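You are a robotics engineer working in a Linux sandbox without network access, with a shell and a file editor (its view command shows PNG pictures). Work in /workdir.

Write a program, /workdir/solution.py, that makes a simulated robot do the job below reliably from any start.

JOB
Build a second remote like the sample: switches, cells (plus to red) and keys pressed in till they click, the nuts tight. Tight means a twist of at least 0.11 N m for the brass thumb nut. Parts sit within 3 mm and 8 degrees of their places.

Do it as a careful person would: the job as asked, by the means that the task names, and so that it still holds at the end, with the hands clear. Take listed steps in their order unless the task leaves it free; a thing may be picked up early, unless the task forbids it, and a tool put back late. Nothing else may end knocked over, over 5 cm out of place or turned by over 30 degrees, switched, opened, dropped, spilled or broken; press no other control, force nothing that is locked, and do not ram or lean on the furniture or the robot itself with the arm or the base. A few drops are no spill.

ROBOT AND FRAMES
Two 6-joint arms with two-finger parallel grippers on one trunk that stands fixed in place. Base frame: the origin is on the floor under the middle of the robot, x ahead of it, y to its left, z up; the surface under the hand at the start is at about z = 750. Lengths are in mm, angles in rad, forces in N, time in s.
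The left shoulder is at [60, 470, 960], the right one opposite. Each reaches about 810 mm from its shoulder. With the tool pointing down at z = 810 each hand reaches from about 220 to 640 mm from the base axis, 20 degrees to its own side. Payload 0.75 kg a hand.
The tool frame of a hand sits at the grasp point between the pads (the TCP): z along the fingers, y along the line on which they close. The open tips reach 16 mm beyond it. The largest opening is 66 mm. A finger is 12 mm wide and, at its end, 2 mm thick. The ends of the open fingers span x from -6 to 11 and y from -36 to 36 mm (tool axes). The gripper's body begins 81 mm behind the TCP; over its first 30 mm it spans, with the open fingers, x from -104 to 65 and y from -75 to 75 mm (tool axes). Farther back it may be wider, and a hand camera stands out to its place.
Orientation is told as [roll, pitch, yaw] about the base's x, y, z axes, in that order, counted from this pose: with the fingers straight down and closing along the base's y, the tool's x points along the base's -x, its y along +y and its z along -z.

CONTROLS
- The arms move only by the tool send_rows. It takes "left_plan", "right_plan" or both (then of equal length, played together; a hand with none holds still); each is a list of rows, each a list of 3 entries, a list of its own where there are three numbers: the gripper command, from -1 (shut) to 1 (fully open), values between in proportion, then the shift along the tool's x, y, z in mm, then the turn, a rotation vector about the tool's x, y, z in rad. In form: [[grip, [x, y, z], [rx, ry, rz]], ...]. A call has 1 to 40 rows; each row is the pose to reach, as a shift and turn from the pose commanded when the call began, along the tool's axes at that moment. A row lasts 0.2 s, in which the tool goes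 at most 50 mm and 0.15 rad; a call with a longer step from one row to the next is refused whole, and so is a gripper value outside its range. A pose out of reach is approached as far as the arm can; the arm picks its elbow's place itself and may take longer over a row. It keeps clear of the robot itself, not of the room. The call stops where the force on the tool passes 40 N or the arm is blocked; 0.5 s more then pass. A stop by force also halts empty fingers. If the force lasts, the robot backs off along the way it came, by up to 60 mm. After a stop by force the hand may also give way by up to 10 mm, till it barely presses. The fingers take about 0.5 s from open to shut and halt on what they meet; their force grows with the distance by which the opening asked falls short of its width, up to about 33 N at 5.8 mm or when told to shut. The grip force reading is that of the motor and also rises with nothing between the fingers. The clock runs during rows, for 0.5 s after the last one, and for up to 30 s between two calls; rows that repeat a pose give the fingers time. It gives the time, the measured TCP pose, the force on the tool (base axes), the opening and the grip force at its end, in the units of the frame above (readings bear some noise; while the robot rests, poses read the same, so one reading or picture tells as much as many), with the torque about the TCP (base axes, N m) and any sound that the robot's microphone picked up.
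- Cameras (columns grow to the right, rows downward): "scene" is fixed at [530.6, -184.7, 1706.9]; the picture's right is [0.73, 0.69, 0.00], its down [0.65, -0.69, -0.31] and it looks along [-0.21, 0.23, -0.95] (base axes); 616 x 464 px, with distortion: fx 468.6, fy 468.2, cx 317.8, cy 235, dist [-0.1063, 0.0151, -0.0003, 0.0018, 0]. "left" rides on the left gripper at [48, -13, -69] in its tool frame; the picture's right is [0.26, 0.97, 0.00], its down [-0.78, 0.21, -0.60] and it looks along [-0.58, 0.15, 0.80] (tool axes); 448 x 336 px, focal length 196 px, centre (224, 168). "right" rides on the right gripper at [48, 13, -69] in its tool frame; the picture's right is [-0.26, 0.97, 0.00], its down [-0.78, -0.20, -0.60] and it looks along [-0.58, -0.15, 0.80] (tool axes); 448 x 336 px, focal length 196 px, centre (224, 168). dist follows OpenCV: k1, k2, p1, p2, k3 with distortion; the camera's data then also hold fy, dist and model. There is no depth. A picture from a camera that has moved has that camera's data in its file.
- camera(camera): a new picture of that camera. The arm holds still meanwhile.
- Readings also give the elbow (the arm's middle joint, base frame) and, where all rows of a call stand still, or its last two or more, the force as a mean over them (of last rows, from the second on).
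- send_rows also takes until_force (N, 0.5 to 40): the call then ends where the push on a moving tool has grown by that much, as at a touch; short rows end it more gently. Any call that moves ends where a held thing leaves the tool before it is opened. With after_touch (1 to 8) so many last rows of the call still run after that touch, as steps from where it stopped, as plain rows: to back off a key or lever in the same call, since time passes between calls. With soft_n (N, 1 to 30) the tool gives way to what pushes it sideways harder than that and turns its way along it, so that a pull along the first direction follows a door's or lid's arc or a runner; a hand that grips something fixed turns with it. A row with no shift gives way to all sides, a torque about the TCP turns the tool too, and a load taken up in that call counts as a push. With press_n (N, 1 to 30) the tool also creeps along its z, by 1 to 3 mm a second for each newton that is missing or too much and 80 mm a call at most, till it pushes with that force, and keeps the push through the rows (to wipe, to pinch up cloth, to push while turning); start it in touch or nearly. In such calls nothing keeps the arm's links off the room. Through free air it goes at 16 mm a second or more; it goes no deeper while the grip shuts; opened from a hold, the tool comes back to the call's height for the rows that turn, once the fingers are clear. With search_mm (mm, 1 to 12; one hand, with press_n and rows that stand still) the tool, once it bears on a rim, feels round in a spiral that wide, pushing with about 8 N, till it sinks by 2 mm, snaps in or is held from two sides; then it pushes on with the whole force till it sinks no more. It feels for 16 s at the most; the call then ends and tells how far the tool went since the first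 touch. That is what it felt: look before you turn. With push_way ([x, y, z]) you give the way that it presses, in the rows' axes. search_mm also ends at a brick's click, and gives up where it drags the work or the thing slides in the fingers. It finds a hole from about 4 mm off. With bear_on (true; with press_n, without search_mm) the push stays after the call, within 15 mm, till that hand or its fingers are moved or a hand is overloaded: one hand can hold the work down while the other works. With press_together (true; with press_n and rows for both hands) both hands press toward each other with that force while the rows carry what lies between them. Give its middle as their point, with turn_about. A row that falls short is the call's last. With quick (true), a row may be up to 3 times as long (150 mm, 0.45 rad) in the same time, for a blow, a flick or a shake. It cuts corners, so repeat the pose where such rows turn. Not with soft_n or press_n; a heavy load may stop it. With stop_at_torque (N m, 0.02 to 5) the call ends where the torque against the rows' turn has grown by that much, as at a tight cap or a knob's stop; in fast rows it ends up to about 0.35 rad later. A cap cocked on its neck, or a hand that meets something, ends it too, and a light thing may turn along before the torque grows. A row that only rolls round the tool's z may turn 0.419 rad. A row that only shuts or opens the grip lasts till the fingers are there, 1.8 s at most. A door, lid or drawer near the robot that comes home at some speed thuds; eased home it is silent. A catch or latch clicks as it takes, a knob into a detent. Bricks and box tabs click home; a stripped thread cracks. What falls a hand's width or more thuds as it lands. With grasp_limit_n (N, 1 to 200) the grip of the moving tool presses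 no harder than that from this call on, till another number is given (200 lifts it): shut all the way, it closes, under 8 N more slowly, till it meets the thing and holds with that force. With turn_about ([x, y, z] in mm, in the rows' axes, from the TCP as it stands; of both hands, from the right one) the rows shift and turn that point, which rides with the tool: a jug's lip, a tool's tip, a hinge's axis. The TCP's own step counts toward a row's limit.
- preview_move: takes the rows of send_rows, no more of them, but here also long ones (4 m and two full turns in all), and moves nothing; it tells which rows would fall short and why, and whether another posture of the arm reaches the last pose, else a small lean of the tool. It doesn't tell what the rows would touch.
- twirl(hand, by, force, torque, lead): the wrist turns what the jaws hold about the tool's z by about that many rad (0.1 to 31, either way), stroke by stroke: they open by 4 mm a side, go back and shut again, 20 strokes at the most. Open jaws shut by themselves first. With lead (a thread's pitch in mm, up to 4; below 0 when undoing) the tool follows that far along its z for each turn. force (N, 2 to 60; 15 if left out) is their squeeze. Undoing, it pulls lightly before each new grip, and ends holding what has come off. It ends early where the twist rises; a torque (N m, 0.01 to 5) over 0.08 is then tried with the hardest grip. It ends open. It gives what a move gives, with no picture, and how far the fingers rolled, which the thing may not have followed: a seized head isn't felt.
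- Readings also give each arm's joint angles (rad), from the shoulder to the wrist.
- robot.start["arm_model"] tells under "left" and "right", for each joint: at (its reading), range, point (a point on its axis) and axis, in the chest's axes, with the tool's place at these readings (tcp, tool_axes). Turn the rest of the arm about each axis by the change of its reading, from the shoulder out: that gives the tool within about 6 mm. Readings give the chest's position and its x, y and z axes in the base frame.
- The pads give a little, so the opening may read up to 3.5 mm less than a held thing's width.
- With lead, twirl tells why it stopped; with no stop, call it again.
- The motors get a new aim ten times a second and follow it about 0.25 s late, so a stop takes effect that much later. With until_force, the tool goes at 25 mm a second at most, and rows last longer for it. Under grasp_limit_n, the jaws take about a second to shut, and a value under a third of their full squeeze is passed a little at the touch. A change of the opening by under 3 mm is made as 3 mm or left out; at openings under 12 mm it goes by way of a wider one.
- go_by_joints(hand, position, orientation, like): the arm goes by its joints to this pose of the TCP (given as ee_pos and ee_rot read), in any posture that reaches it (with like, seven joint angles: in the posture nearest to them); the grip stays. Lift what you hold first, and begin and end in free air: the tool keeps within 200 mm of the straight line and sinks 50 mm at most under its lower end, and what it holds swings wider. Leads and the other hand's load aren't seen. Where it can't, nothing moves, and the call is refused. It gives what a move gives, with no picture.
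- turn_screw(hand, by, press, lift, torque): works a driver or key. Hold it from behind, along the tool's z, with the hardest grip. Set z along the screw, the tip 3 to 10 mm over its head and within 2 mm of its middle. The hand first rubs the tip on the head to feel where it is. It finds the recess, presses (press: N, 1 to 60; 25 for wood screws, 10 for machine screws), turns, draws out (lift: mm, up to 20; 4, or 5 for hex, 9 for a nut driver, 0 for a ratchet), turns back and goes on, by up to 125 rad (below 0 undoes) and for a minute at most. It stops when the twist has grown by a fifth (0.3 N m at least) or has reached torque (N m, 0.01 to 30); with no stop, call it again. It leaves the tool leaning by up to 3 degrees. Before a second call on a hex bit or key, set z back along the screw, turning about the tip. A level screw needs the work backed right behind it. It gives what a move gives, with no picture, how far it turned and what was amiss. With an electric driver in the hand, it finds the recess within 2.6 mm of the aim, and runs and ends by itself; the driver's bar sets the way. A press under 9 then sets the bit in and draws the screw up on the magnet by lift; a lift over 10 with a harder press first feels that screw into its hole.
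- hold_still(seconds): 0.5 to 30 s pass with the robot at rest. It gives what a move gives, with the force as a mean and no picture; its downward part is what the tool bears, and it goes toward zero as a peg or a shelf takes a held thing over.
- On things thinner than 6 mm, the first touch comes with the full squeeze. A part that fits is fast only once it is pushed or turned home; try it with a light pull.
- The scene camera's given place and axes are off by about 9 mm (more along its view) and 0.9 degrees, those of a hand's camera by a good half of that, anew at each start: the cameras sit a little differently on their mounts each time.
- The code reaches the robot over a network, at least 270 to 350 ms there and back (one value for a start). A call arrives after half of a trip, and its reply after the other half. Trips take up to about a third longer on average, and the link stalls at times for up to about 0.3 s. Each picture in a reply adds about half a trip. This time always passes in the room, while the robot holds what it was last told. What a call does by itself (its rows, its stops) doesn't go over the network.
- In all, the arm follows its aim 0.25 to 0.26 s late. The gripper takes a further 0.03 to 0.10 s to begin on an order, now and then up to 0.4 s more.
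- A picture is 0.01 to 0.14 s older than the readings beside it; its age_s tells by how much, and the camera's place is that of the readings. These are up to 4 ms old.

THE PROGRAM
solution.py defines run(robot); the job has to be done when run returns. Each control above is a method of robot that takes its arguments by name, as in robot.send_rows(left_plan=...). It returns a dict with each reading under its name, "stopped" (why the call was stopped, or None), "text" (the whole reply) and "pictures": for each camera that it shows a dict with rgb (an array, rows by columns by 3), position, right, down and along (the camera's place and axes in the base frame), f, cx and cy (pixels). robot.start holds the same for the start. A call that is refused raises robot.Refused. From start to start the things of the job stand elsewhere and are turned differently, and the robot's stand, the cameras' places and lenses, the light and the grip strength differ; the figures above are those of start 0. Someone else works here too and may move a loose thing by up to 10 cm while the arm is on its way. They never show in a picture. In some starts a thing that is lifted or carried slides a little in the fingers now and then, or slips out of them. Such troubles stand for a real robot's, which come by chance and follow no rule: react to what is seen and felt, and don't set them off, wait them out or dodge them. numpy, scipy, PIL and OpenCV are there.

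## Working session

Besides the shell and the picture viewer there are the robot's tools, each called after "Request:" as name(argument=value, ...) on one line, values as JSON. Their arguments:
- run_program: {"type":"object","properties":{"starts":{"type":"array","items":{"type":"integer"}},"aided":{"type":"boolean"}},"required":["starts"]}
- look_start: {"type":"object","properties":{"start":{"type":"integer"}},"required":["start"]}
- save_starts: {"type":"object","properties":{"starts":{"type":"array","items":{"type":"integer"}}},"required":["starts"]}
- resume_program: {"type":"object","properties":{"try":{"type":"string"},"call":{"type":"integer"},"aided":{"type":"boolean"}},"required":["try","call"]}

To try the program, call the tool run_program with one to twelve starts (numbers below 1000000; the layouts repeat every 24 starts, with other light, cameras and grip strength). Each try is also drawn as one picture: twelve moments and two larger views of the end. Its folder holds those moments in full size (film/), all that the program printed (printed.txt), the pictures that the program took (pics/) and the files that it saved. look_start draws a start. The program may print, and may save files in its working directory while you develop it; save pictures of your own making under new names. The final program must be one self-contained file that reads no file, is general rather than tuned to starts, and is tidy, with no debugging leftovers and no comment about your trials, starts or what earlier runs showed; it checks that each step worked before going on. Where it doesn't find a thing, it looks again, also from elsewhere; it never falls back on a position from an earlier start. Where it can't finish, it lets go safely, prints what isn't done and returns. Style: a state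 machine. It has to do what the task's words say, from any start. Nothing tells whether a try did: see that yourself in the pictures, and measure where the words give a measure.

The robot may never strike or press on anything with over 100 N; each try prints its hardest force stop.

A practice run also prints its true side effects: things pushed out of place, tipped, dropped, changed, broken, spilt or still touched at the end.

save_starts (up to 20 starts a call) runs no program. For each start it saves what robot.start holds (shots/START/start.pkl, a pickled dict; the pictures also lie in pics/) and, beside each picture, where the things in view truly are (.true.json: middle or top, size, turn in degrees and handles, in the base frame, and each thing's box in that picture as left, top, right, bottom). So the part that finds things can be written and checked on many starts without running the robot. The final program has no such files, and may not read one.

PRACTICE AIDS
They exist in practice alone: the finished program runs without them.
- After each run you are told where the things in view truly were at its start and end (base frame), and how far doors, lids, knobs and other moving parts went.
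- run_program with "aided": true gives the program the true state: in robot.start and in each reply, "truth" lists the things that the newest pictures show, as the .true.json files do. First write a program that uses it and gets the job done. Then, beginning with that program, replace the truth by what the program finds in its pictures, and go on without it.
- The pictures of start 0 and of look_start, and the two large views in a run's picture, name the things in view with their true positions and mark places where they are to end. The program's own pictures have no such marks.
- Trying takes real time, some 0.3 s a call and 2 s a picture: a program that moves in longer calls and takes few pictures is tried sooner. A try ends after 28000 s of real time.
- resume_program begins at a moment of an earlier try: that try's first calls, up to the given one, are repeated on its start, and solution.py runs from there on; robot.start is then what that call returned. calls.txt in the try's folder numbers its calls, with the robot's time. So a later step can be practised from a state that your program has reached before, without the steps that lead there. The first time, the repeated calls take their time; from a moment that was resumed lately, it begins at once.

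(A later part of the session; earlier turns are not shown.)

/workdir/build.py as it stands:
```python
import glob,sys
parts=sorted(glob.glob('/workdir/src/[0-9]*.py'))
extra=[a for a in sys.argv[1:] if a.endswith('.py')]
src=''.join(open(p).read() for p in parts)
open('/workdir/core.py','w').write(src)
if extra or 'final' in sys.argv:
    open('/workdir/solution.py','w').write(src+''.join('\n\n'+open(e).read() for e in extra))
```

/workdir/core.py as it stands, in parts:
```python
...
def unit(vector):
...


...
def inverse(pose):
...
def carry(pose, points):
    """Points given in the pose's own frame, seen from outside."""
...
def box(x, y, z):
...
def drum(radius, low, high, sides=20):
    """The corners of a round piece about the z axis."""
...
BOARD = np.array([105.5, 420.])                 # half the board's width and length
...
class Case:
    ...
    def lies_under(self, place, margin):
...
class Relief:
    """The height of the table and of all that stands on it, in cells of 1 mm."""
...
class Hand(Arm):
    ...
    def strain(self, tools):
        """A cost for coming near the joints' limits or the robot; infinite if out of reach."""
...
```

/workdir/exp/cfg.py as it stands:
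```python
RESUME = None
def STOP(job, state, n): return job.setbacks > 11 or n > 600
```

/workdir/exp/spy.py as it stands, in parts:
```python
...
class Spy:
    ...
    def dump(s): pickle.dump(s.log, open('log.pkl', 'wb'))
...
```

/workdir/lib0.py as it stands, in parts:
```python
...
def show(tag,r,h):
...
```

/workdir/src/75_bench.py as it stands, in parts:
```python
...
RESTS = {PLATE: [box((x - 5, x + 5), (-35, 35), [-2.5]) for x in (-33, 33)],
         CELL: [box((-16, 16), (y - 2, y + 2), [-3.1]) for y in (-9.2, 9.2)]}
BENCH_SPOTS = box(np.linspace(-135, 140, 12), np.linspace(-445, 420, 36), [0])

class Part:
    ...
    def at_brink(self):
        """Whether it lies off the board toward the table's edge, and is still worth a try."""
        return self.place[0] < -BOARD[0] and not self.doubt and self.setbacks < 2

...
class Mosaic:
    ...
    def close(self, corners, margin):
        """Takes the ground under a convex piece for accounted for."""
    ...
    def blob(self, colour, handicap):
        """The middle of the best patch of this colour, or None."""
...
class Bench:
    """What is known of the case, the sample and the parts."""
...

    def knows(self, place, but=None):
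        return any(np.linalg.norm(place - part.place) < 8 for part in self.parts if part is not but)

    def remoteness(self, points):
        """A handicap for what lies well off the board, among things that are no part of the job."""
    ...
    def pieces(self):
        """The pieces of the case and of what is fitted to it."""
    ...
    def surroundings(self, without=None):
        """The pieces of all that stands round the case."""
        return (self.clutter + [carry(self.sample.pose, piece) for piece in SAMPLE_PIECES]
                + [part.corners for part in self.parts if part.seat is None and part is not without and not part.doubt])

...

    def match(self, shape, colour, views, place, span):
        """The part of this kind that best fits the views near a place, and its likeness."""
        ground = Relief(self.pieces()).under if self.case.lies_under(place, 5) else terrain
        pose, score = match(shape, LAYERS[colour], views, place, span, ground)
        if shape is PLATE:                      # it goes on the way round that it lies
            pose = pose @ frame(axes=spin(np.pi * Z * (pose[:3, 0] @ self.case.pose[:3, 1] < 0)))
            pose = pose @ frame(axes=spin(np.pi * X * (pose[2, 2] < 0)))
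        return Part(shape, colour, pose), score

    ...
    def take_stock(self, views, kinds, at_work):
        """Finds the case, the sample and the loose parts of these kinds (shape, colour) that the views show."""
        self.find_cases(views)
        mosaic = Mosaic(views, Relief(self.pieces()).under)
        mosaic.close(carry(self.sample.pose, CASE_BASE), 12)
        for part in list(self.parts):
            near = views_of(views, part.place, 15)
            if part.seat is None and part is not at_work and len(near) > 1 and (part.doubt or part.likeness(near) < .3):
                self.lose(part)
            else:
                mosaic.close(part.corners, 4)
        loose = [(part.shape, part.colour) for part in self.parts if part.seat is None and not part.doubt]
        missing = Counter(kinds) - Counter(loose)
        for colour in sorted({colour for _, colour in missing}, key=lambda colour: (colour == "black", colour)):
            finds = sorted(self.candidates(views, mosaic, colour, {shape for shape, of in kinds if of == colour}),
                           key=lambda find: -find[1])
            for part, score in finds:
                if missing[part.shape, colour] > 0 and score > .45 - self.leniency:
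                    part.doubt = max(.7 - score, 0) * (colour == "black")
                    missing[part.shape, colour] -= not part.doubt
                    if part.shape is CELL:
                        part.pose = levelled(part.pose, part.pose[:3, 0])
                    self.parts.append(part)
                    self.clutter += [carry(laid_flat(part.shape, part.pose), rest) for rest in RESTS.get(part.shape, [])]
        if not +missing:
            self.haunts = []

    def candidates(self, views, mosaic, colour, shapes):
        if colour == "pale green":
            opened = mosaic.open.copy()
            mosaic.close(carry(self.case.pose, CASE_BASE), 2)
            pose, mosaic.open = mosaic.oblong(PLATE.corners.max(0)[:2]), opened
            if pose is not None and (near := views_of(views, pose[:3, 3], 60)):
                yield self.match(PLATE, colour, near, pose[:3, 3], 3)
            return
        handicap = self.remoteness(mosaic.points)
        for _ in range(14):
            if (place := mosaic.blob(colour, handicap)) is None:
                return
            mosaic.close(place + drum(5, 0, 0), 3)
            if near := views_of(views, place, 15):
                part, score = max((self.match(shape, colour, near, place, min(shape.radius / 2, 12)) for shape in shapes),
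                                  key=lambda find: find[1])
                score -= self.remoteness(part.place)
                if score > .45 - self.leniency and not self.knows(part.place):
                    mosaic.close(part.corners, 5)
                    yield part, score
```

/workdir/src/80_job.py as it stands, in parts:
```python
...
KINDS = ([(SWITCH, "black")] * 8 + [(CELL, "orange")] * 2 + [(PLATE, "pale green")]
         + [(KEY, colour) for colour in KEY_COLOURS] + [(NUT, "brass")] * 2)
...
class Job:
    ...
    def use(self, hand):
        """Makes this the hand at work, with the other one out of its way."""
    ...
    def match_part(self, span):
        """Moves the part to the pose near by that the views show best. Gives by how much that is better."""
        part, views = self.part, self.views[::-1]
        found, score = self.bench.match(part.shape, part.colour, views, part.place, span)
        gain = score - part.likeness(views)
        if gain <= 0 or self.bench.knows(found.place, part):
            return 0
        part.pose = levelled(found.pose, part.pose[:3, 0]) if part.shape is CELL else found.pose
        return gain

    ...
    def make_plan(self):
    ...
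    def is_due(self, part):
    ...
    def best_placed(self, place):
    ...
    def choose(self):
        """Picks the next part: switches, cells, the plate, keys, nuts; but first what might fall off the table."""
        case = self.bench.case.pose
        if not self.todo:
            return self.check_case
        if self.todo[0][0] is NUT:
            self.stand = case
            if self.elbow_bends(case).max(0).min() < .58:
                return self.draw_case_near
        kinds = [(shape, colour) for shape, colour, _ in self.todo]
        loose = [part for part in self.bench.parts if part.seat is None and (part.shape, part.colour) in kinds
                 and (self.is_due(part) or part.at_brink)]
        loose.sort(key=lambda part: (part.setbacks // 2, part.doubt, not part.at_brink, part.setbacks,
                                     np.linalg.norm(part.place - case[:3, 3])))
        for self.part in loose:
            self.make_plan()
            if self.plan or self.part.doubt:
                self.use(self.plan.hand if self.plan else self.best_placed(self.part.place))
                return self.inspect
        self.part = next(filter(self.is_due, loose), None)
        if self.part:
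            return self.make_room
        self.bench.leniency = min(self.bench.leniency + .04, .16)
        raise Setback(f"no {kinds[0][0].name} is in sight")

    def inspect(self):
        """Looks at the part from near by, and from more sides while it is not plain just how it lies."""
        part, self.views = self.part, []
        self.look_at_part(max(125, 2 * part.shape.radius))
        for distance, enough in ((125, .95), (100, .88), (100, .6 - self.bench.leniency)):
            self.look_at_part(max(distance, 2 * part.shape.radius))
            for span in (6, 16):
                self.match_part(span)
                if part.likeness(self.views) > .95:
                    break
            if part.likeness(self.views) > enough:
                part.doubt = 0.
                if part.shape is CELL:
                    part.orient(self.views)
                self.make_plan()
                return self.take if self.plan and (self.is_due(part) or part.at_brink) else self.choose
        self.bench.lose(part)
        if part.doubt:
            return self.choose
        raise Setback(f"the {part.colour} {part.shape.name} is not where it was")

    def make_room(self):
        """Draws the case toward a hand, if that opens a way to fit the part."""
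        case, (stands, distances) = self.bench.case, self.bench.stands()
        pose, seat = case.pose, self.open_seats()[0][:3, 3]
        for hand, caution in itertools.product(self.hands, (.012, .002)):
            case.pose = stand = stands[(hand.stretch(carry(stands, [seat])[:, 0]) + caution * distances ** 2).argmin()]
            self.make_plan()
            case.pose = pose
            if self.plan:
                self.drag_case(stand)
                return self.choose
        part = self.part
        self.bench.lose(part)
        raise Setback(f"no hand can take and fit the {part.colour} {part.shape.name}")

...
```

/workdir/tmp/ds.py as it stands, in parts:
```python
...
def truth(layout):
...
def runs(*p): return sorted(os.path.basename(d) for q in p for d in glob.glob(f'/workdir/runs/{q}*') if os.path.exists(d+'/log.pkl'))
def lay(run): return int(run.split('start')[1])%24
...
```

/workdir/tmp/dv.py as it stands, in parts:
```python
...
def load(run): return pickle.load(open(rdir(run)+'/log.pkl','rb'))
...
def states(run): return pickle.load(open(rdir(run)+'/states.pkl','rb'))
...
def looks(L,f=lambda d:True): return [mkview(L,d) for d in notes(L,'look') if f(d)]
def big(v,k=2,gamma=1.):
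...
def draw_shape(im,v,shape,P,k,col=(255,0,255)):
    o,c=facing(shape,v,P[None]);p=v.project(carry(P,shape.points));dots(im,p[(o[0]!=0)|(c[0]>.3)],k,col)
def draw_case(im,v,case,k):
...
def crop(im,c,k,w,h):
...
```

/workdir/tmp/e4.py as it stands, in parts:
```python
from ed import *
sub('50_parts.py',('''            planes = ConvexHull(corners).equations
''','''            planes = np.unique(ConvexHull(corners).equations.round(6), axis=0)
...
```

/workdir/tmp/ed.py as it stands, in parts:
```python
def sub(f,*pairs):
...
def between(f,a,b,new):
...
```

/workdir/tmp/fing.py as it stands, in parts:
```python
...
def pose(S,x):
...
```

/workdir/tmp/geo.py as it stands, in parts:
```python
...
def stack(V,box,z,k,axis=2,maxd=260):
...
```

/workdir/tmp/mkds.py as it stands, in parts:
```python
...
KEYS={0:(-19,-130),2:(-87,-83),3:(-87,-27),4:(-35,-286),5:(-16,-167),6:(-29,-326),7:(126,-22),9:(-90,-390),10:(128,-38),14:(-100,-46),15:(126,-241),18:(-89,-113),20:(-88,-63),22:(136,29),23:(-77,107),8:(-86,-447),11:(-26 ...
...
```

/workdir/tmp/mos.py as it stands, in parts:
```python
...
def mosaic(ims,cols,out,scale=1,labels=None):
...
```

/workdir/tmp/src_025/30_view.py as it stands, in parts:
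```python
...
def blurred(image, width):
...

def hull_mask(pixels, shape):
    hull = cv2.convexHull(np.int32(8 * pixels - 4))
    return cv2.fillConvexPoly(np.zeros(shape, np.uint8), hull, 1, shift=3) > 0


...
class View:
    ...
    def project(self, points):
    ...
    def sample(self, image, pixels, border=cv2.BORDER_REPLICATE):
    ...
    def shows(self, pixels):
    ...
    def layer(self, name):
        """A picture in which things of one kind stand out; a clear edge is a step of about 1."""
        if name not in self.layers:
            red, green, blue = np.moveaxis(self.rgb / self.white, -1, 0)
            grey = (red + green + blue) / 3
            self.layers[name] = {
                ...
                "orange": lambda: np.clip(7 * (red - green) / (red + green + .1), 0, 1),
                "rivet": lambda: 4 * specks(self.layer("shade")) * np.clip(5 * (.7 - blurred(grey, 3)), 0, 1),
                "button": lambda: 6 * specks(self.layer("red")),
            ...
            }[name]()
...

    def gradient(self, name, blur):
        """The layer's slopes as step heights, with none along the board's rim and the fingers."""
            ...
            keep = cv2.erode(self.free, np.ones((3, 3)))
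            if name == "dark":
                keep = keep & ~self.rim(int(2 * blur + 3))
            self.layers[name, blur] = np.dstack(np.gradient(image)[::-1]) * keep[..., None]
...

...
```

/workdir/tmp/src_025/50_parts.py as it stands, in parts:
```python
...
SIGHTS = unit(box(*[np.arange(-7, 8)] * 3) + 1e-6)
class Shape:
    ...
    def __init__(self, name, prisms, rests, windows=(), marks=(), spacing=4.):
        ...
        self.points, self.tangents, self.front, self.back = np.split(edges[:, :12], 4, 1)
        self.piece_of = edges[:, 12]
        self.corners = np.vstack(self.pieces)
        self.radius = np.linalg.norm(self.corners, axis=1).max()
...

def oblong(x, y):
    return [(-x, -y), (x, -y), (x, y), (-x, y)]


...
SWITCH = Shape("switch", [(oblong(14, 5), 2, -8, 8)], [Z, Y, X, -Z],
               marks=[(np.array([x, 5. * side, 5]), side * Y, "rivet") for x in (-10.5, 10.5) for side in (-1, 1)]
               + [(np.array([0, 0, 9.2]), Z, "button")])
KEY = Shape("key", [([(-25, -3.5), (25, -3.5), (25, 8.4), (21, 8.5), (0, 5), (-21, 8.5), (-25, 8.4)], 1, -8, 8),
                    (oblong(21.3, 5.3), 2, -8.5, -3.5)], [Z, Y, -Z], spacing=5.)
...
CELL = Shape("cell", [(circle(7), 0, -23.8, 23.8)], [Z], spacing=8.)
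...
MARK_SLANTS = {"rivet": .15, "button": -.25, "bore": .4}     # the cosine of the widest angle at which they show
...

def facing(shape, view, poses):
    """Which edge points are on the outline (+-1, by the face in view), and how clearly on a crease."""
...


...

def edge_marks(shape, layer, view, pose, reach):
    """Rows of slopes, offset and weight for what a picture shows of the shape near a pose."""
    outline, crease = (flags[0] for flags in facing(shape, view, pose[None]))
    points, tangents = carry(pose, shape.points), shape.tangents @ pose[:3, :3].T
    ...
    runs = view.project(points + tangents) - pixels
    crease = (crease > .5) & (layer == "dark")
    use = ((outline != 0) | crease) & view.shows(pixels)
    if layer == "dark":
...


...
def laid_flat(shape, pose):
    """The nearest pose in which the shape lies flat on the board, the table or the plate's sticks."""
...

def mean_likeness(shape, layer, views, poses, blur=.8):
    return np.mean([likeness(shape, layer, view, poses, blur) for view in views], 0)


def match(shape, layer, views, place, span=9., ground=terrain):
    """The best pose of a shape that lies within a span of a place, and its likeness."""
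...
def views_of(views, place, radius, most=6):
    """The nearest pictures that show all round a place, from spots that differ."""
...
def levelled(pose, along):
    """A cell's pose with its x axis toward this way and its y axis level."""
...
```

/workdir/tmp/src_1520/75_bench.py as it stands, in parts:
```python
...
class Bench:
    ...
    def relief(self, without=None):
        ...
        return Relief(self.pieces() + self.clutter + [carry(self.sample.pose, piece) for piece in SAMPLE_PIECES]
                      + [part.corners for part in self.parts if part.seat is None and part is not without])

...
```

```bash
cd /workdir/tmp; grep -n "likeness\|facing" ../src/*.py | grep -v "^../src/50_parts.py.*def " | cut -c1-170; cat > e62.py <<'EOF'
from ed import *
sub('30_view.py',
('''                "rivet": lambda''','''                "not black": lambda: self.free * unlike_black(blurred(self.rgb / self.white, 1)),
                "rivet": lambda'''),
('''            if name == "dark":
                keep =''','''            if name in ("dark", "shade"):
                keep ='''),
('''def hull_mask(''','''def unlike_black(colours):
    """From 0 to 1 for white-balanced colours that are too bright or too coloured for a black part."""
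    high, low = colours.max(-1), colours.min(-1)
    return np.clip(np.maximum(5 * (high - .62), 10 * ((high - low) / (high + .1) - .15)), 0, 1)


def hull_mask('''))
between('50_parts.py','        self.piece_of = edges[:, 12]\n','\n\ndef oblong',
'''        self.sharp = (self.front * self.back).sum(1) < .5
        self.ends = np.float32(np.outer(self.points[:, 0] * (np.abs(self.tangents[:, 0]) < .7), [-1, 1]) > 0)
        self.corners = np.vstack(self.pieces)
        self.core = box(np.linspace(-.8, .8, 6), (-.5, .5), (-.3, .2)) * self.corners.max(0)
        self.radius = np.linalg.norm(self.corners, axis=1).max()
        self.girth = 4 * self.radius / spacing  # about how many points lie on the outline
        self.rests = np.array([Rotation.align_vectors([Z], [up])[0].as_matrix() for up in rests])
        # For each line of sight and edge point: no other piece lies before it (clear), nor behind it (bare).
        self.clear, self.bare = np.ones((2, len(SIGHTS), len(edges)), bool)
        for index, corners in enumerate(self.pieces if len(prisms) > 1 else []):
            planes = np.unique(ConvexHull(corners).equations.round(6), axis=0)
            heights = self.points @ planes[:, :3].T + planes[:, 3] - .2
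            slants = (SIGHTS @ planes[:, :3].T)[:, None] + 1e-9
            enter = np.where(slants < 0, -heights / slants, -np.inf).max(-1)
            leave = np.where(slants > 0, -heights / slants, np.inf).min(-1)
            missed = (enter > leave) | (edges[:, 12] == index)
            self.bare &= missed
            self.clear &= missed | (leave < 1.5)
''')
between('50_parts.py','def facing(','def edge_marks(',
'''def facing(shape, layer, view, poses):
    """Which edge points are on an outline (+-1, by the face in view), and how clearly on a crease.

    A coloured part is known by its outer outline alone, a black one by all its edges.
    """
    eye = ((view.position - poses[:, :3, 3])[:, None] @ poses[:, :3, :3])[:, 0].astype(np.float32)
    front = eye @ shape.front.T - (shape.points * shape.front).sum(1)
    back = eye @ shape.back.T - (shape.points * shape.back).sum(1)
    crease = np.clip(4 * np.minimum(front, back) / np.linalg.norm(eye, axis=1, keepdims=True) - .5, 0, 1)
    sights = np.rint(7 * eye / np.abs(eye).max(1, keepdims=True) + 7).astype(int) @ [225, 15, 1]
    counts = (shape.clear if layer == "dark" else shape.bare)[sights]
    return ((front > 0).astype(np.float32) - (back > 0)) * counts, crease * counts * (shape.sharp & (layer == "dark"))


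def marks_seen(shape, view, poses):
    """For each mark: its places at these poses, whether the camera can see it there, its layer."""
    for place, normal, layer in shape.marks:
        points = carry(poses, [place])[:, 0]
        towards = (unit(view.position - points) * (poses[:, :3, :3] @ normal)).sum(1)
        yield points, towards > MARK_SLANTS[layer], layer


def marks_likeness(shape, view, poses):
    """What the marks add to the likeness of each pose, or take from it."""
    score = np.zeros(len(poses))
    for points, seen, mark in marks_seen(shape, view, poses):
        pixels = view.project(points)
        strength = np.clip(view.sample(view.layer(mark), pixels), 0, 1) * view.shows(pixels)
        score += seen * (strength - .15) * (.2 if mark == "rivet" else .3)
    return score


def edge_steps(shape, layer, view, poses, blur):
    """For each pose and edge point: the layer's step across and along the edge, and how far that is in full view."""
    local = (inverse(view.pose) @ poses).astype(np.float32)
    x, y, depth = np.moveaxis(local[:, :3, :3] @ shape.points.T + local[:, :3, 3:], 1, 0)
    run_x, run_y, run_depth = np.moveaxis(local[:, :3, :3] @ shape.tangents.T, 1, 0)
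    x, y = x / np.maximum(depth, 1), y / np.maximum(depth, 1)
    run_x, run_y = run_x - x * run_depth, run_y - y * run_depth
    length = np.hypot(run_x, run_y) + 1e-6
    pixels = np.stack([x, y], -1) * np.float32(view.focal) + np.float32(view.centre)
    right, down = np.moveaxis(view.sample(view.gradient(layer, blur), pixels, cv2.BORDER_CONSTANT), -1, 0)
    return (right * run_y - down * run_x) / length, np.abs(right * run_x + down * run_y) / length, np.minimum(length, 1)


def likeness(shape, layer, view, poses, blur=.8):
    """How well a picture shows the shape at each pose: about 0 for not at all, about 1 for well."""
    across, along, length = edge_steps(shape, layer, view, poses, blur)
    outline, crease = facing(shape, layer, view, poses)
    step = across * outline
    if layer == "dark":
        step = np.maximum(step, np.abs(across) * np.where(outline == 0, 1, .3))
    step = np.maximum(step - .7 * along, 0)
    shown = (length * (np.abs(outline) + .6 * crease) * step / (step + .2)).sum(1)
    return 1.3 * shown / (.7 * (length * np.abs(outline)).sum(1) + .3 * shape.girth) + marks_likeness(shape, view, poses)


def black_likeness(shape, views, poses, blur):
    """The same for a black part, which may lie on the black table: faint edges count, but both ends have to show."""
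    shown, wanted, strangeness = 0, 1e-3, []
    for view in views:
        across, along, length = edge_steps(shape, "shade", view, poses, blur)
        outline, crease = facing(shape, "dark", view, poses)
        step = np.maximum(np.abs(across) * np.where(across * outline > 0, WRONG, 1) - ALONG * along, 0)
        weights = length * (np.abs(outline) + crease)
        shown, wanted = shown + weights * step / (step + SAT), wanted + weights
        strangeness.append(view.sample(view.layer("not black"), view.project(carry(poses, shape.core))).mean(1))
    whole, ends = shown.sum(1) / wanted.sum(1), (shown @ shape.ends / (wanted @ shape.ends + .3)).min(1)
    strange = (np.sum(strangeness, 0) - np.max(strangeness, 0)) / max(len(views) - 1, 1)    # one view may show a glare
    return .9 * whole + .7 * ends - 1.5 * strange + np.mean([marks_likeness(shape, view, poses) for view in views], 0)


WRONG, ALONG, SAT = .8, 1., .12


''')
sub('50_parts.py',
('''facing(shape, view, pose[None]))''','''facing(shape, layer, view, pose[None]))'''),
('''    crease = (crease > .5) & (layer == "dark")
''','''    crease = crease > .5
'''),
('''def mean_likeness(shape, layer, views, poses, blur=.8):
''','''def mean_likeness(shape, layer, views, poses, blur=.8):
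    if layer == "dark":
        return black_likeness(shape, views, poses, blur)
'''))
EOF
python3 e62.py; cd ..; python3 build.py; cd tmp; sed -i 's/facing(shape,v,P\[None\])/facing(shape,"dark",v,P[None])/' dv.py; cat > xm.py <<'EOF'
from ds import *
import copy
def fat(V):
    o=[]
    for v in V:
        v=copy.copy(v);v.rgb=v.rgb.astype(np.float32);v.layers={};o.append(v)
    return o
if __name__=='__main__':
    for a in sys.argv[4:]: k,v=a.split('=');setattr(core,k,float(v))
    S=pickle.load(open('sites.pkl','rb'));half=int(sys.argv[1]);R={}
    for s in S[half::2]:
        for kind in sys.argv[3].split(','):
            V=fat(s[kind])
            if V: R[s['name'],kind]=[match(sh,'dark',V,s['place'],sp) for sh,sp in((SWITCH,12),(KEY,20))]
    pickle.dump(R,open(f'R{sys.argv[2]}{half}.pkl','wb'))
EOF
export OMP_NUM_THREADS=1 OPENBLAS_NUM_THREADS=1; time (python3 xm.py 0 c close,far & python3 xm.py 1 c close,far; wait); python3 xr.py c; python3 xr.py c far
```

```text
../src/50_parts.py:115:    outline, crease = facing(shape, view, poses)
../src/50_parts.py:133:    outline, crease = (flags[0] for flags in facing(shape, view, pose[None]))
../src/50_parts.py:195:    """Polishes a pose as lying flat and, where it could lean, freely. Gives the better one and its likeness."""
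../src/50_parts.py:200:        fits.append((pose, mean_likeness(shape, layer, views, pose[None])[0] - .06 - .1 * sunk))
../src/50_parts.py:202:    return max(fits + [(pose, mean_likeness(shape, layer, views, pose[None])[0])], key=lambda fit: fit[1])
../src/50_parts.py:206:    return np.mean([likeness(shape, layer, view, poses, blur) for view in views], 0)
../src/50_parts.py:210:    """The best pose of a shape that lies within a span of a place, and its likeness."""
../src/50_parts.py:223:        scores = mean_likeness(shape, layer, views[:4], poses, 1.6)
../src/50_parts.py:233:        scores = mean_likeness(shape, layer, views, tries.reshape(-1, 4, 4), blur).reshape(len(poses), -1)
../src/50_parts.py:262:    scores = likeness(shape, layer, view, poses, 1.6) - np.abs(steps) @ [.01, 0, .015, 0, .2, 0]
../src/50_parts.py:265:    gain = np.diff(likeness(shape, layer, view, np.array([kept, slid])))[0]
../src/75_bench.py:54:    def likeness(self, views):
../src/75_bench.py:55:        return mean_likeness(self.shape, self.layer, views, self.pose[None])[0]
../src/75_bench.py:161:        self.leniency = 0.                      # how much less of a likeness will do, while a part stays missing
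../src/75_bench.py:205:        """The part of this kind that best fits the views near a place, and its likeness."""
../src/75_bench.py:242:            if part.seat is None and part is not at_work and len(near) > 1 and (part.doubt or part.likeness(near) < .3):
../src/80_job.py:90:        gain = score - part.likeness(views)
../src/80_job.py:287:                if part.likeness(self.views) > .95:
../src/80_job.py:289:            if part.likeness(self.views) > enough:
../src/80_job.py:325:        if part.likeness([view]) < .3:
../src/80_job.py:327:        if part.likeness(self.views) < .95 and self.match_part(6) > .06:
../src/80_job.py:481:        if part.likeness(self.views) < .25:
pos [(0.57, '130@1211', 'K', 0.45, 6), (0.72, '258:8', 'K', 0.38, 0), (0.73, '247:6', 'K', 0.3, 3), (0.73, '255:4', 'S', 0.31, 1), (0.78, '247:7', 'K', 0.46, 4), (0.78, '260:8', 'K', 0.3, 0), (0.86, '140@668', 'S', 0.42, 1), (0.86, '254:8', 'K', 0.44, 1), (0.87, '250:8', 'K', 0.56, 1), (0.88, '255:8', 'K', 0.36, 1), (0.93, '260:7', 'S', 0.46, 0), (0.94, '130@1112', 'K', 0.49, 1), (0.94, '242:8', 'K', 0.41, 0)]
median [np.float64(1.25), np.float64(0.96)]
bad []
neg [(0.45, '260:12', 'S', [140, -363, -1]), (0.44, '140@880', 'S', [-118, -110, 7]), (0.43, '140@1040', 'K', [-116, 326, 0]), (0.42, '260:0', 'K', [-116, 322, -2]), (0.42, '140@1066', 'S', [-122, -152, 8]), (0.42, '140@1012', 'S', [-119, -334, 5]), (0.41, '134@769', 'S', [187, -263, -1]), (0.4, '246:10', 'S', [-108, -83, 3]), (0.39, '130@1193', 'S', [190, -262, -4])]
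pos [(0.67, '247:6', 'K', 0.51, 1), (0.73, '254:8', 'K', 0.42, 0), (0.76, '250:8', 'K', 0.43, 0), (0.78, '247:7', 'K', 0.51, 4), (0.8, '249:10', 'K', 0.53, 1), (0.8, '255:8', 'K', 0.59, 1), (0.8, '275:8', 'K', 0.41, 0), (0.82, '255:4', 'S', 0.2, 1), (0.82, '272:8', 'K', 0.41, 0), (0.86, '243:7', 'K', 0.5, 0), (0.9, '260:7', 'S', 0.31, 0), (0.9, '260:8', 'K', 0.15, 0), (0.93, '242:8', 'K', 0.51, 0)]
median [np.float64(1.26), np.float64(0.86)]
bad []
neg [(0.57, '260:11', 'S', [-116, -254, 5]), (0.5, '260:12', 'S', [148, -352, -4]), (0.4, '246:10', 'S', [-110, -91, -1]), (0.39, '240:9', 'S', [-67, -425, 12]), (0.36, '246:3', 'S', [-110, 221, 2]), (0.34, '247:10', 'S', [-27, -424, 11]), (0.33, '260:10', 'S', [-107, -98, -4]), (0.3, '249:9', 'S', [-97, -306, 15]), (0.19, '260:0', 'S', [-114, 334, -12])]
real	2m20.579s
user	4m33.716s
sys	0m3.429s
```

```bash
cd /workdir/tmp; cat > e63.py <<'EOF'
from ed import *
sub('50_parts.py',
("np.where(across * outline > 0, WRONG, 1) - ALONG * along, 0)","np.where(across * outline > 0, .8, 1) - along, 0)"),
("step / (step + SAT)","step / (step + .12)"),
("return .9 * whole + .7 * ends - 1.5 * strange +","return .72 * whole + .56 * ends - 1.2 * strange +"),
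("WRONG, ALONG, SAT = .8, 1., .12\n\n\n",""))
sub('75_bench.py',
("""    def likeness(self, views):
""","""    def covers(self, place):
        return (np.abs(carry(inverse(self.pose), [place])[0]) < self.shape.corners.max(0) + 2).all()

    def likeness(self, views):
"""),
("""    def knows(self, place, but=None):
        return any(np.linalg.norm(place - part.place) < 8 for part in self.parts if part is not but)
""","""    def knows(self, find, but=None):
        \"\"\"Whether a find lies where a known part does.\"\"\"
        return any(part.covers(find.place) or find.covers(part.place) for part in self.parts if part is not but)
"""),
("if part.seat is None and part is not without and not part.doubt])","if part.seat is None and part is not without])"),
("""    def match(self, shape, colour, views, place, span):
        \"\"\"The part of this kind that best fits the views near a place, and its likeness.\"\"\"
        ground = Relief(self.pieces()).under if self.case.lies_under(place, 5) else terrain
""","""    def identify(self, shapes, colour, views, place):
        \"\"\"The part of any of these shapes that best fits the views round a place, and its likeness.\"\"\"
        finds = []
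        for shape in sorted(shapes, key=lambda shape: shape.radius):
            if not finds or finds[-1][1] < .9:
                finds.append(self.match(shape, colour, views, place, shape.radius * (.7 if colour == "black" else .45)))
        return max(finds, key=lambda find: find[1])

    def match(self, shape, colour, views, place, span):
        \"\"\"The part of this kind that best fits the views within a span of a place, and its likeness.\"\"\"
        ground = Relief(self.pieces()).under if self.case.lies_under(place, 5) else terrain
"""))
between('75_bench.py',"        for colour in sorted({colour for _, colour in missing}","        if not +missing:",
"""        for colour in sorted({colour for _, colour in missing}, key=lambda colour: (colour == "black", colour)):
            shapes = {shape for shape, of in kinds if of == colour}
            for part, score in sorted(self.candidates(views, mosaic, colour, shapes), key=lambda find: -find[1]):
                part.doubt = max(SURE - score, 0) * (colour == "black")
                wanted = any(missing[shape, colour] > 0 for shape in (shapes if part.doubt else [part.shape]))
                if wanted and score > .4 - self.leniency and not self.knows(part):
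                    missing[part.shape, colour] -= not part.doubt
                    if part.shape is CELL:
                        part.pose = levelled(part.pose, part.pose[:3, 0])
                    self.parts.append(part)
                    self.clutter += [carry(laid_flat(part.shape, part.pose), rest) for rest in RESTS.get(part.shape, [])]
""")
between('75_bench.py',"        for _ in range(14):\n",None,
"""        for _ in range(TRIES):
            if (place := mosaic.blob(colour, handicap)) is None:
                return
            mosaic.close(place + drum(5, 0, 0), 3)
            if near := views_of(views, place, 15):
                part, score = self.identify(shapes, colour, near, place)
                if score > SURE:
                    mosaic.close(part.corners, 5)
                yield part, score - self.remoteness(part.place)
""")
sub('75_bench.py',
("BENCH_SPOTS = ","TRIES = 20\nSURE = .65                                      # the likeness above which a find is no mere shadow\nBENCH_SPOTS = "))
sub('80_job.py',
("""        found, score = self.bench.match(part.shape, part.colour, views, part.place, span)
        gain = score - part.likeness(views)
        if gain <= 0 or self.bench.knows(found.place, part):
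            return 0
        part.pose = levelled""","""        if part.doubt:
            shapes = {shape for shape, colour, _ in self.todo if colour == part.colour}
            found, score = self.bench.identify(shapes, part.colour, views, part.place)
        else:
            found, score = self.bench.match(part.shape, part.colour, views, part.place, span)
        gain = score - part.likeness(views)
        if gain <= 0 or self.bench.knows(found, part):
            return 0
        part.shape = found.shape
        part.pose = levelled"""),
("""        kinds = [(shape, colour) for shape, colour, _ in self.todo]
        loose =""","""        if doubtful := [part for part in self.bench.parts if part.doubt]:
            self.part = min(doubtful, key=lambda part: part.doubt)
            self.use(self.best_placed(self.part.place))
            return self.inspect
        kinds = [(shape, colour) for shape, colour, _ in self.todo]
        loose ="""),
("(part.setbacks // 2, part.doubt, not part.at_brink,","(part.setbacks // 2, not part.at_brink,"),
("""            if self.plan or self.part.doubt:
                self.use(self.plan.hand if self.plan else self.best_placed(self.part.place))
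""","""            if self.plan:
                self.use(self.plan.hand)
"""),
("""        for distance, enough in ((125, .95), (100, .88), (100, .6 - self.bench.leniency)):
""","""        least = (.5 if part.colour == "black" else .6) - self.bench.leniency
        for distance, enough in ((125, .95), (100, .88), (100, least)):
"""),
("""            if part.likeness(self.views) > enough:
                part.doubt = 0.
""","""            if part.likeness(self.views) > enough:
                if part.doubt:
                    part.doubt = 0.
                    return self.choose
"""),
("if part.likeness([view]) < .3:","if part.likeness([view]) < .3 - .1 * part.setbacks:"))
sub('75_bench.py',("return self.place[0] < -BOARD[0] and not self.doubt and self.setbacks < 2","return self.place[0] < -BOARD[0] and self.setbacks < 2"))
EOF
python3 e63.py; cd ..; python3 build.py; cd tmp; cat > xs.py <<'EOF'
from ds import *
from mkds import KEYS
half=int(sys.argv[1])
for run in runs(*sys.argv[2:])[half::2]:
    L=load(run);SV=[];S=states(run)
    if S[0][1]!='set_up':continue
    SV=looks(L,lambda d:d['tag']=='survey' and d['n']<=S[2][0]);del L
    b=Bench();rec=[];idf=Bench.identify
    def spy(s,shapes,colour,views,place):
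        r=idf(s,shapes,colour,views,place)
        if colour=='black':rec.append(r)
        return r
    Bench.identify=spy;t=time.time()
    try:b.take_stock(SV,KINDS,None)
    except Setback as e:print(run,e);continue
    finally:Bench.identify=idf
    T=truth(lay(run));K=KEYS.get(lay(run));o=[];used=set()
    for p in b.parts:
        if p.colour!='black':continue
        d=np.linalg.norm(T[:,:2]-p.place[:2],axis=1);k=[r[0] for r in rec].index(p)
        if d.min()<8 and p.shape is SWITCH:used.add(d.argmin())
        if d.min()>8 or rec[k][1]<.8 or p.shape is KEY:o.append(f"{p.shape.name[0]}{'*' if (d.min()<8 if p.shape is SWITCH else K and np.linalg.norm(K-p.place[:2])<8) else ''}{p.place.round().astype(int).tolist()}{rec[k][1]:.2f}#{k}")
    rest=max([r[1] for r in rec if not b.knows(r[0])],default=0)
    print(run[-8:],'L',lay(run),'%ds'%(time.time()-t),len(rec),'n',len(b.parts),' '.join(o),'rest %.2f'%rest,*[('MISSED',T[i].round().tolist()) for i in range(8) if i not in used],'' if any(p.shape is KEY and p.colour=='black' for p in b.parts) else 'NOKEY',flush=True)
EOF
export OMP_NUM_THREADS=1 OPENBLAS_NUM_THREADS=1; time (python3 xs.py 0 026 027 025 > o0.txt & python3 xs.py 1 026 027 025 > o1.txt; wait); sort -k3n o0.txt o1.txt
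```

```text
start240 L 0 29s 20 n 17 k*[-18, -129, 8]0.88#6 rest 0.47 
start121 L 1 36s 20 n 17 k*[-75, -271, 8]0.73#3 rest 0.46 
start242 L 2 28s 20 n 17 k*[-87, -83, 9]0.73#8 rest 0.60 
start243 L 3 26s 20 n 17 k*[-87, -27, 9]0.66#6 rest 0.66 
start244 L 4 25s 20 n 17 k*[-35, -285, 9]0.68#7 rest 0.54 
start245 L 5 29s 20 n 17 k*[-16, -167, 8]0.91#3 rest 0.45 
start246 L 6 35s 20 n 17 k*[-29, -326, 8]0.95#7 s*[116, 108, -4]0.67#8 rest 0.45 
start247 L 7 28s 20 n 17 k*[134, -21, -1]0.62#13 rest 0.71 
start272 L 8 26s 20 n 17 k*[-86, -448, -1]0.66#0 rest 0.51 
start249 L 9 33s 20 n 17 k*[-90, -389, 8]0.64#9 rest 0.40 
start130 L 10 34s 20 n 17 k*[128, -38, -1]0.63#6 rest 0.46 
start250 L 10 30s 20 n 17 k*[128, -38, -1]0.61#5 rest 0.49 
start275 L 11 30s 20 n 17 k*[-26, -240, 8]0.75#6 rest 0.76 
start134 L 14 30s 20 n 17 k*[-100, -46, 9]0.72#9 rest 0.70 
start254 L 14 30s 20 n 18 k*[-100, -46, 8]0.58#11 s[208, -389, -1]0.88#13 rest 0.78 
start135 L 15 33s 20 n 17 s*[-113, 35, 2]0.75#13 k*[126, -240, -1]0.63#18 rest 0.83 
start255 L 15 29s 20 n 17 k*[126, -240, -1]0.70#7 s*[-113, 35, 1]0.56#11 rest 0.50 
start258 L 18 31s 20 n 17 k*[-89, -113, 8]0.67#0 rest 0.55 
start139 L 19 36s 20 n 13 k[67, -300, 9]0.88#4 s*[-26, 126, 5]0.76#3 s[72, 126, 5]0.71#0 s*[-102, 280, 5]0.65#5 rest 0.39 ('MISSED', [-86.0, -111.0, 5.0]) ('MISSED', [76.0, 118.0, 5.0]) ('MISSED', [-96.0, 141.0, 5.0]) ('MISSED', [-87.0, -43.0, 5.0]) 
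start140 L 20 37s 20 n 17 k*[-88, -63, 8]0.86#1 s*[120, -13, 1]0.79#7 rest 0.43 
start260 L 20 33s 20 n 17 k*[-88, -63, 8]0.72#1 s*[120, -13, 2]0.69#6 rest 0.55 
start141 L 21 29s 20 n 17 k[-88, -73, 8]0.78#7 rest 0.68 
start142 L 22 30s 20 n 17 k*[131, 27, -1]0.74#9 rest 0.80 
start262 L 22 26s 20 n 17 k*[131, 27, -1]0.72#6 rest 0.52 
start263 L 23 24s 20 n 17 k*[-77, 107, 8]0.93#8 rest 0.79 
real	6m39.435s
user	12m47.878s
sys	0m3.527s
```

```bash
cd /workdir/tmp; cat > xs2.py <<'EOF'
from ds import *
half=int(sys.argv[1]);out=[]
for run in runs(*sys.argv[2:])[half::2]:
    L=load(run);S=states(run)
    SV=looks(L,lambda d:d['tag']=='survey' and d['n']<=S[2][0]);del L
    b=Bench();rec=[];idf=Bench.identify
    def spy(s,shapes,colour,views,place):
        r=idf(s,shapes,colour,views,place)
        if colour=='black':rec.append((*r,views))
        return r
    Bench.identify=spy;b.take_stock(SV,KINDS,None);Bench.identify=idf
    for p,sc,V in rec:
        if sc>.58 and (not b.knows(p) or p.doubt>.1):
            print(run,p.shape.name,p.place.round(),round(sc,2),len(V),b.remoteness(p.place).round(2))
            for v in (V*3)[:3]:
                im=big(v,3,.6);draw_shape(im,v,p.shape,p.pose,3);im=crop(im,v.project(p.place[None])[0],3,210,200).copy();cv2.putText(im,f'{run[-3:]} {p.place[:2].round()} {sc:.2f} {len(V)}',(2,12),0,.4,(255,255,0));out.append(im)
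pickle.dump(out,open(f'im{half}.pkl','wb'))
EOF
export OMP_NUM_THREADS=1 OPENBLAS_NUM_THREADS=1; A="026_start247 027_start275 027_start254 025_start135 025_start142 027_start263"; python3 xs2.py 0 $A & python3 xs2.py 1 $A; wait; python3 -c "
from dv import *
mosaic(pickle.load(open('im0.pkl','rb'))+pickle.load(open('im1.pkl','rb')),9,'a.png')"
```

```text
025_start135 switch [ 210. -382.   -1.] 0.83 1 0.45
026_start247 switch [214. -36.  -1.] 0.71 1 0.45
027_start263 switch [191. -43.  -4.] 0.66 1 0.45
027_start263 switch [ 210. -388.   -1.] 0.79 2 0.45
025_start142 switch [ 208. -390.   -1.] 0.8 1 0.45
027_start254 switch [ 208. -389.   -1.] 0.88 1 0.45
027_start254 switch [ 166. -462.   -4.] 0.78 1 0.41
027_start275 switch [ 201. -385.    5.] 0.76 1 0.45
```

View /workdir/tmp/a.png

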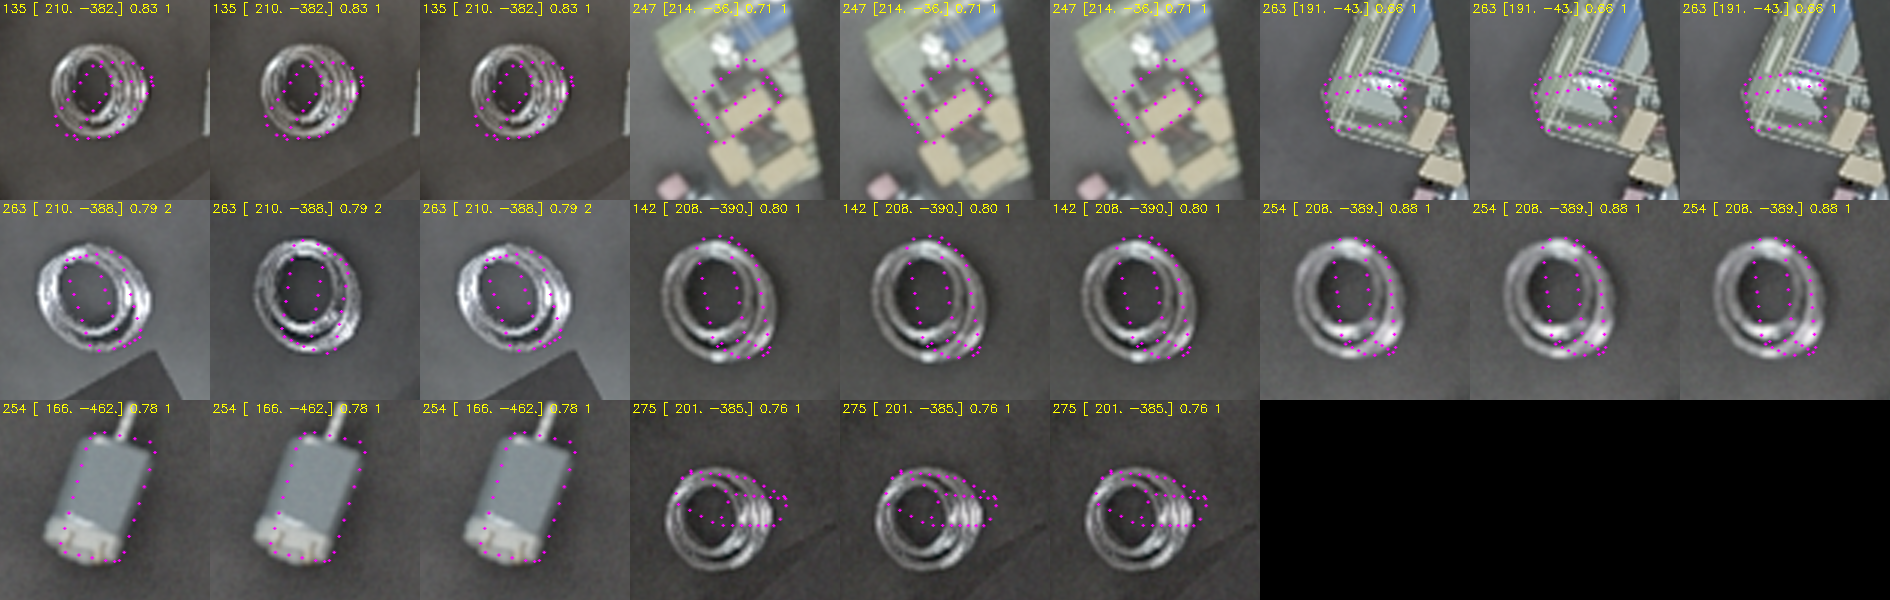

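```bash
cd /workdir/tmp; cat > e64.py <<'EOF'
from ed import *
sub('75_bench.py',
("TRIES = 20\n",""),
("return self.place[0] < -BOARD[0] and self.setbacks < 2","return self.place[0] < -BOARD[0] and not self.doubt and self.setbacks < 2"),
("""            for part, score in sorted(self.candidates(views, mosaic, colour, shapes), key=lambda find: -find[1]):
""","""            finds = self.candidates(views, mosaic, colour, shapes, sum(missing[shape, colour] for shape in shapes))
            for part, score in sorted(finds, key=lambda find: -find[1]):
"""),
("""    def candidates(self, views, mosaic, colour, shapes):
""","""    def candidates(self, views, mosaic, colour, shapes, count):
        \"\"\"Finds (part, likeness) among the patches of this colour, till so many of them are sure.\"\"\"
"""))
between('75_bench.py',"        for _ in range(TRIES):\n",None,
"""        for _ in range(26):
            if count == 0 or (place := mosaic.blob(colour, handicap)) is None:
                return
            mosaic.close(place + drum(5, 0, 0), 3)
            if near := views_of(views, place, 15):
                part, score = self.identify(shapes, colour, near, place)
                score -= self.remoteness(part.place) + .25 / len(near) ** 2
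                if score > SURE - .1 and not self.knows(part):
                    mosaic.close(part.corners, 5)
                    count -= score > SURE
                yield part, score
""")
sub('80_job.py',
("""        if doubtful := [part for part in self.bench.parts if part.doubt]:
            self.part = min(doubtful, key=lambda part: part.doubt)
            self.use(self.best_placed(self.part.place))
            return self.inspect
""",""),
("and (self.is_due(part) or part.at_brink)]\n        loose.sort","and (self.is_due(part) or part.at_brink or part.doubt)]\n        loose.sort"),
("(part.setbacks // 2, not part.at_brink, part.setbacks,","(part.setbacks // 2, not part.at_brink, part.doubt or 1, part.setbacks,"),
("""        for self.part in loose:
            self.make_plan()
            if self.plan:
""","""        for self.part in loose:
            if self.part.doubt:
                self.use(self.best_placed(self.part.place))
                return self.inspect
            self.make_plan()
            if self.plan:
"""),
('''"""Picks the next part: switches, cells, the plate, keys, nuts; but first what might fall off the table."""''',
'''"""Picks the next part: switches, cells, the plate, keys, nuts; but first what might fall or is in doubt."""'''))
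EOF
python3 e64.py; cd ..; python3 build.py; cd tmp;export OMP_NUM_THREADS=1 OPENBLAS_NUM_THREADS=1; time (python3 xs.py 0 026 027 025 023 > o0.txt & python3 xs.py 1 026 027 025 023 > o1.txt; wait); sort -k3n o0.txt o1.txt | cut -c1-200
```

```text
start240 L 0 15s 9 n 17 k*[-18, -129, 8]0.88#6 rest 0.00 
start121 L 1 17s 9 n 17 k*[-75, -271, 8]0.73#3 rest 0.00 
start242 L 2 17s 9 n 17 k*[-87, -83, 9]0.73#8 rest 0.00 
_start99 L 3 16s 9 n 17 k*[-87, -27, 8]0.70#6 rest 0.00 
start243 L 3 16s 9 n 17 k*[-87, -27, 9]0.66#6 rest 0.00 
start244 L 4 15s 9 n 17 k*[-35, -285, 9]0.68#7 rest 0.00 
start245 L 5 17s 9 n 17 k*[-16, -167, 8]0.91#3 rest 0.00 
start102 L 6 41s 26 n 17 k*[-29, -326, 8]0.82#7 s*[116, 108, -4]0.54#8 rest 0.65 
start246 L 6 16s 9 n 17 k*[-29, -326, 8]0.95#7 s*[116, 108, -4]0.67#8 rest 0.00 
start247 L 7 24s 17 n 17 k*[134, -21, -1]0.62#13 rest 0.49 
start272 L 8 33s 26 n 18 k*[-86, -448, -1]0.66#0 s[149, -353, -4]0.51#15 rest 0.88 
start105 L 9 21s 12 n 17 k*[-90, -389, 8]0.65#4 rest 0.36 
start249 L 9 38s 26 n 17 k*[-90, -389, 8]0.64#20 rest 0.90 
start106 L 10 36s 26 n 17 k*[128, -39, -1]0.61#12 rest 0.78 
start130 L 10 35s 25 n 17 k*[128, -39, -1]0.58#1 rest 0.90 
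start250 L 10 35s 26 n 17 k*[128, -38, -1]0.61#5 rest 0.70 
start275 L 11 38s 26 n 18 k*[-26, -240, 8]0.64#0 s[149, -352, -4]0.53#14 rest 0.76 
start108 L 12 18s 9 n 17 k[-51, -345, 8]0.77#8 rest 0.00 
start134 L 14 18s 10 n 17 k*[-100, -46, 9]0.72#9 rest 0.00 
start254 L 14 36s 26 n 17 k*[-100, -46, 8]0.58#11 rest 0.88 
start135 L 15 39s 26 n 17 k*[126, -240, -1]0.63#1 s*[-114, 35, -4]0.61#5 rest 0.83 
start255 L 15 34s 26 n 17 k*[126, -240, -1]0.70#25 s*[-113, 35, 1]0.56#10 rest 0.76 
start112 L 16 17s 9 n 17 k[-20, -284, 8]0.68#6 rest 0.00 
start113 L 17 17s 9 n 17 k[-92, -383, 8]0.68#8 rest 0.00 
start258 L 18 17s 9 n 17 k*[-89, -113, 8]0.67#0 rest 0.00 
start139 L 19 42s 26 n 13 k[67, -300, 9]0.88#4 s*[-26, 126, 5]0.76#3 s[72, 126, 5]0.71#0 s*[-102, 280, 5]0.65#5 s*[-81, 44, 5]0.62#1 rest 0.48 ('MISSED', [-86.0, -111.0, 5.0]) ('MISSED', [76.0, 118.0,
start116 L 20 18s 9 n 17 k*[-88, -63, 8]0.81#1 s*[120, -13, 2]0.74#8 rest 0.00 
start140 L 20 17s 9 n 17 k*[-88, -63, 8]0.86#1 s*[120, -13, 1]0.79#7 rest 0.00 
start260 L 20 19s 9 n 17 k*[-88, -63, 8]0.72#1 s*[120, -13, 2]0.69#6 rest 0.00 
start141 L 21 15s 9 n 17 k[-88, -73, 8]0.78#7 rest 0.00 
start142 L 22 24s 16 n 17 k*[131, 26, -1]0.63#7 rest 0.80 
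start262 L 22 16s 9 n 17 k*[131, 27, -1]0.72#6 rest 0.00 
start263 L 23 16s 9 n 17 k*[-77, 107, 8]0.93#8 rest 0.00 
real	7m14.497s
user	13m30.415s
sys	0m4.003s
```

```bash
cd /workdir; python3 build.py exp/drive.py exp/cfg.py
```

```text
(no output)
```

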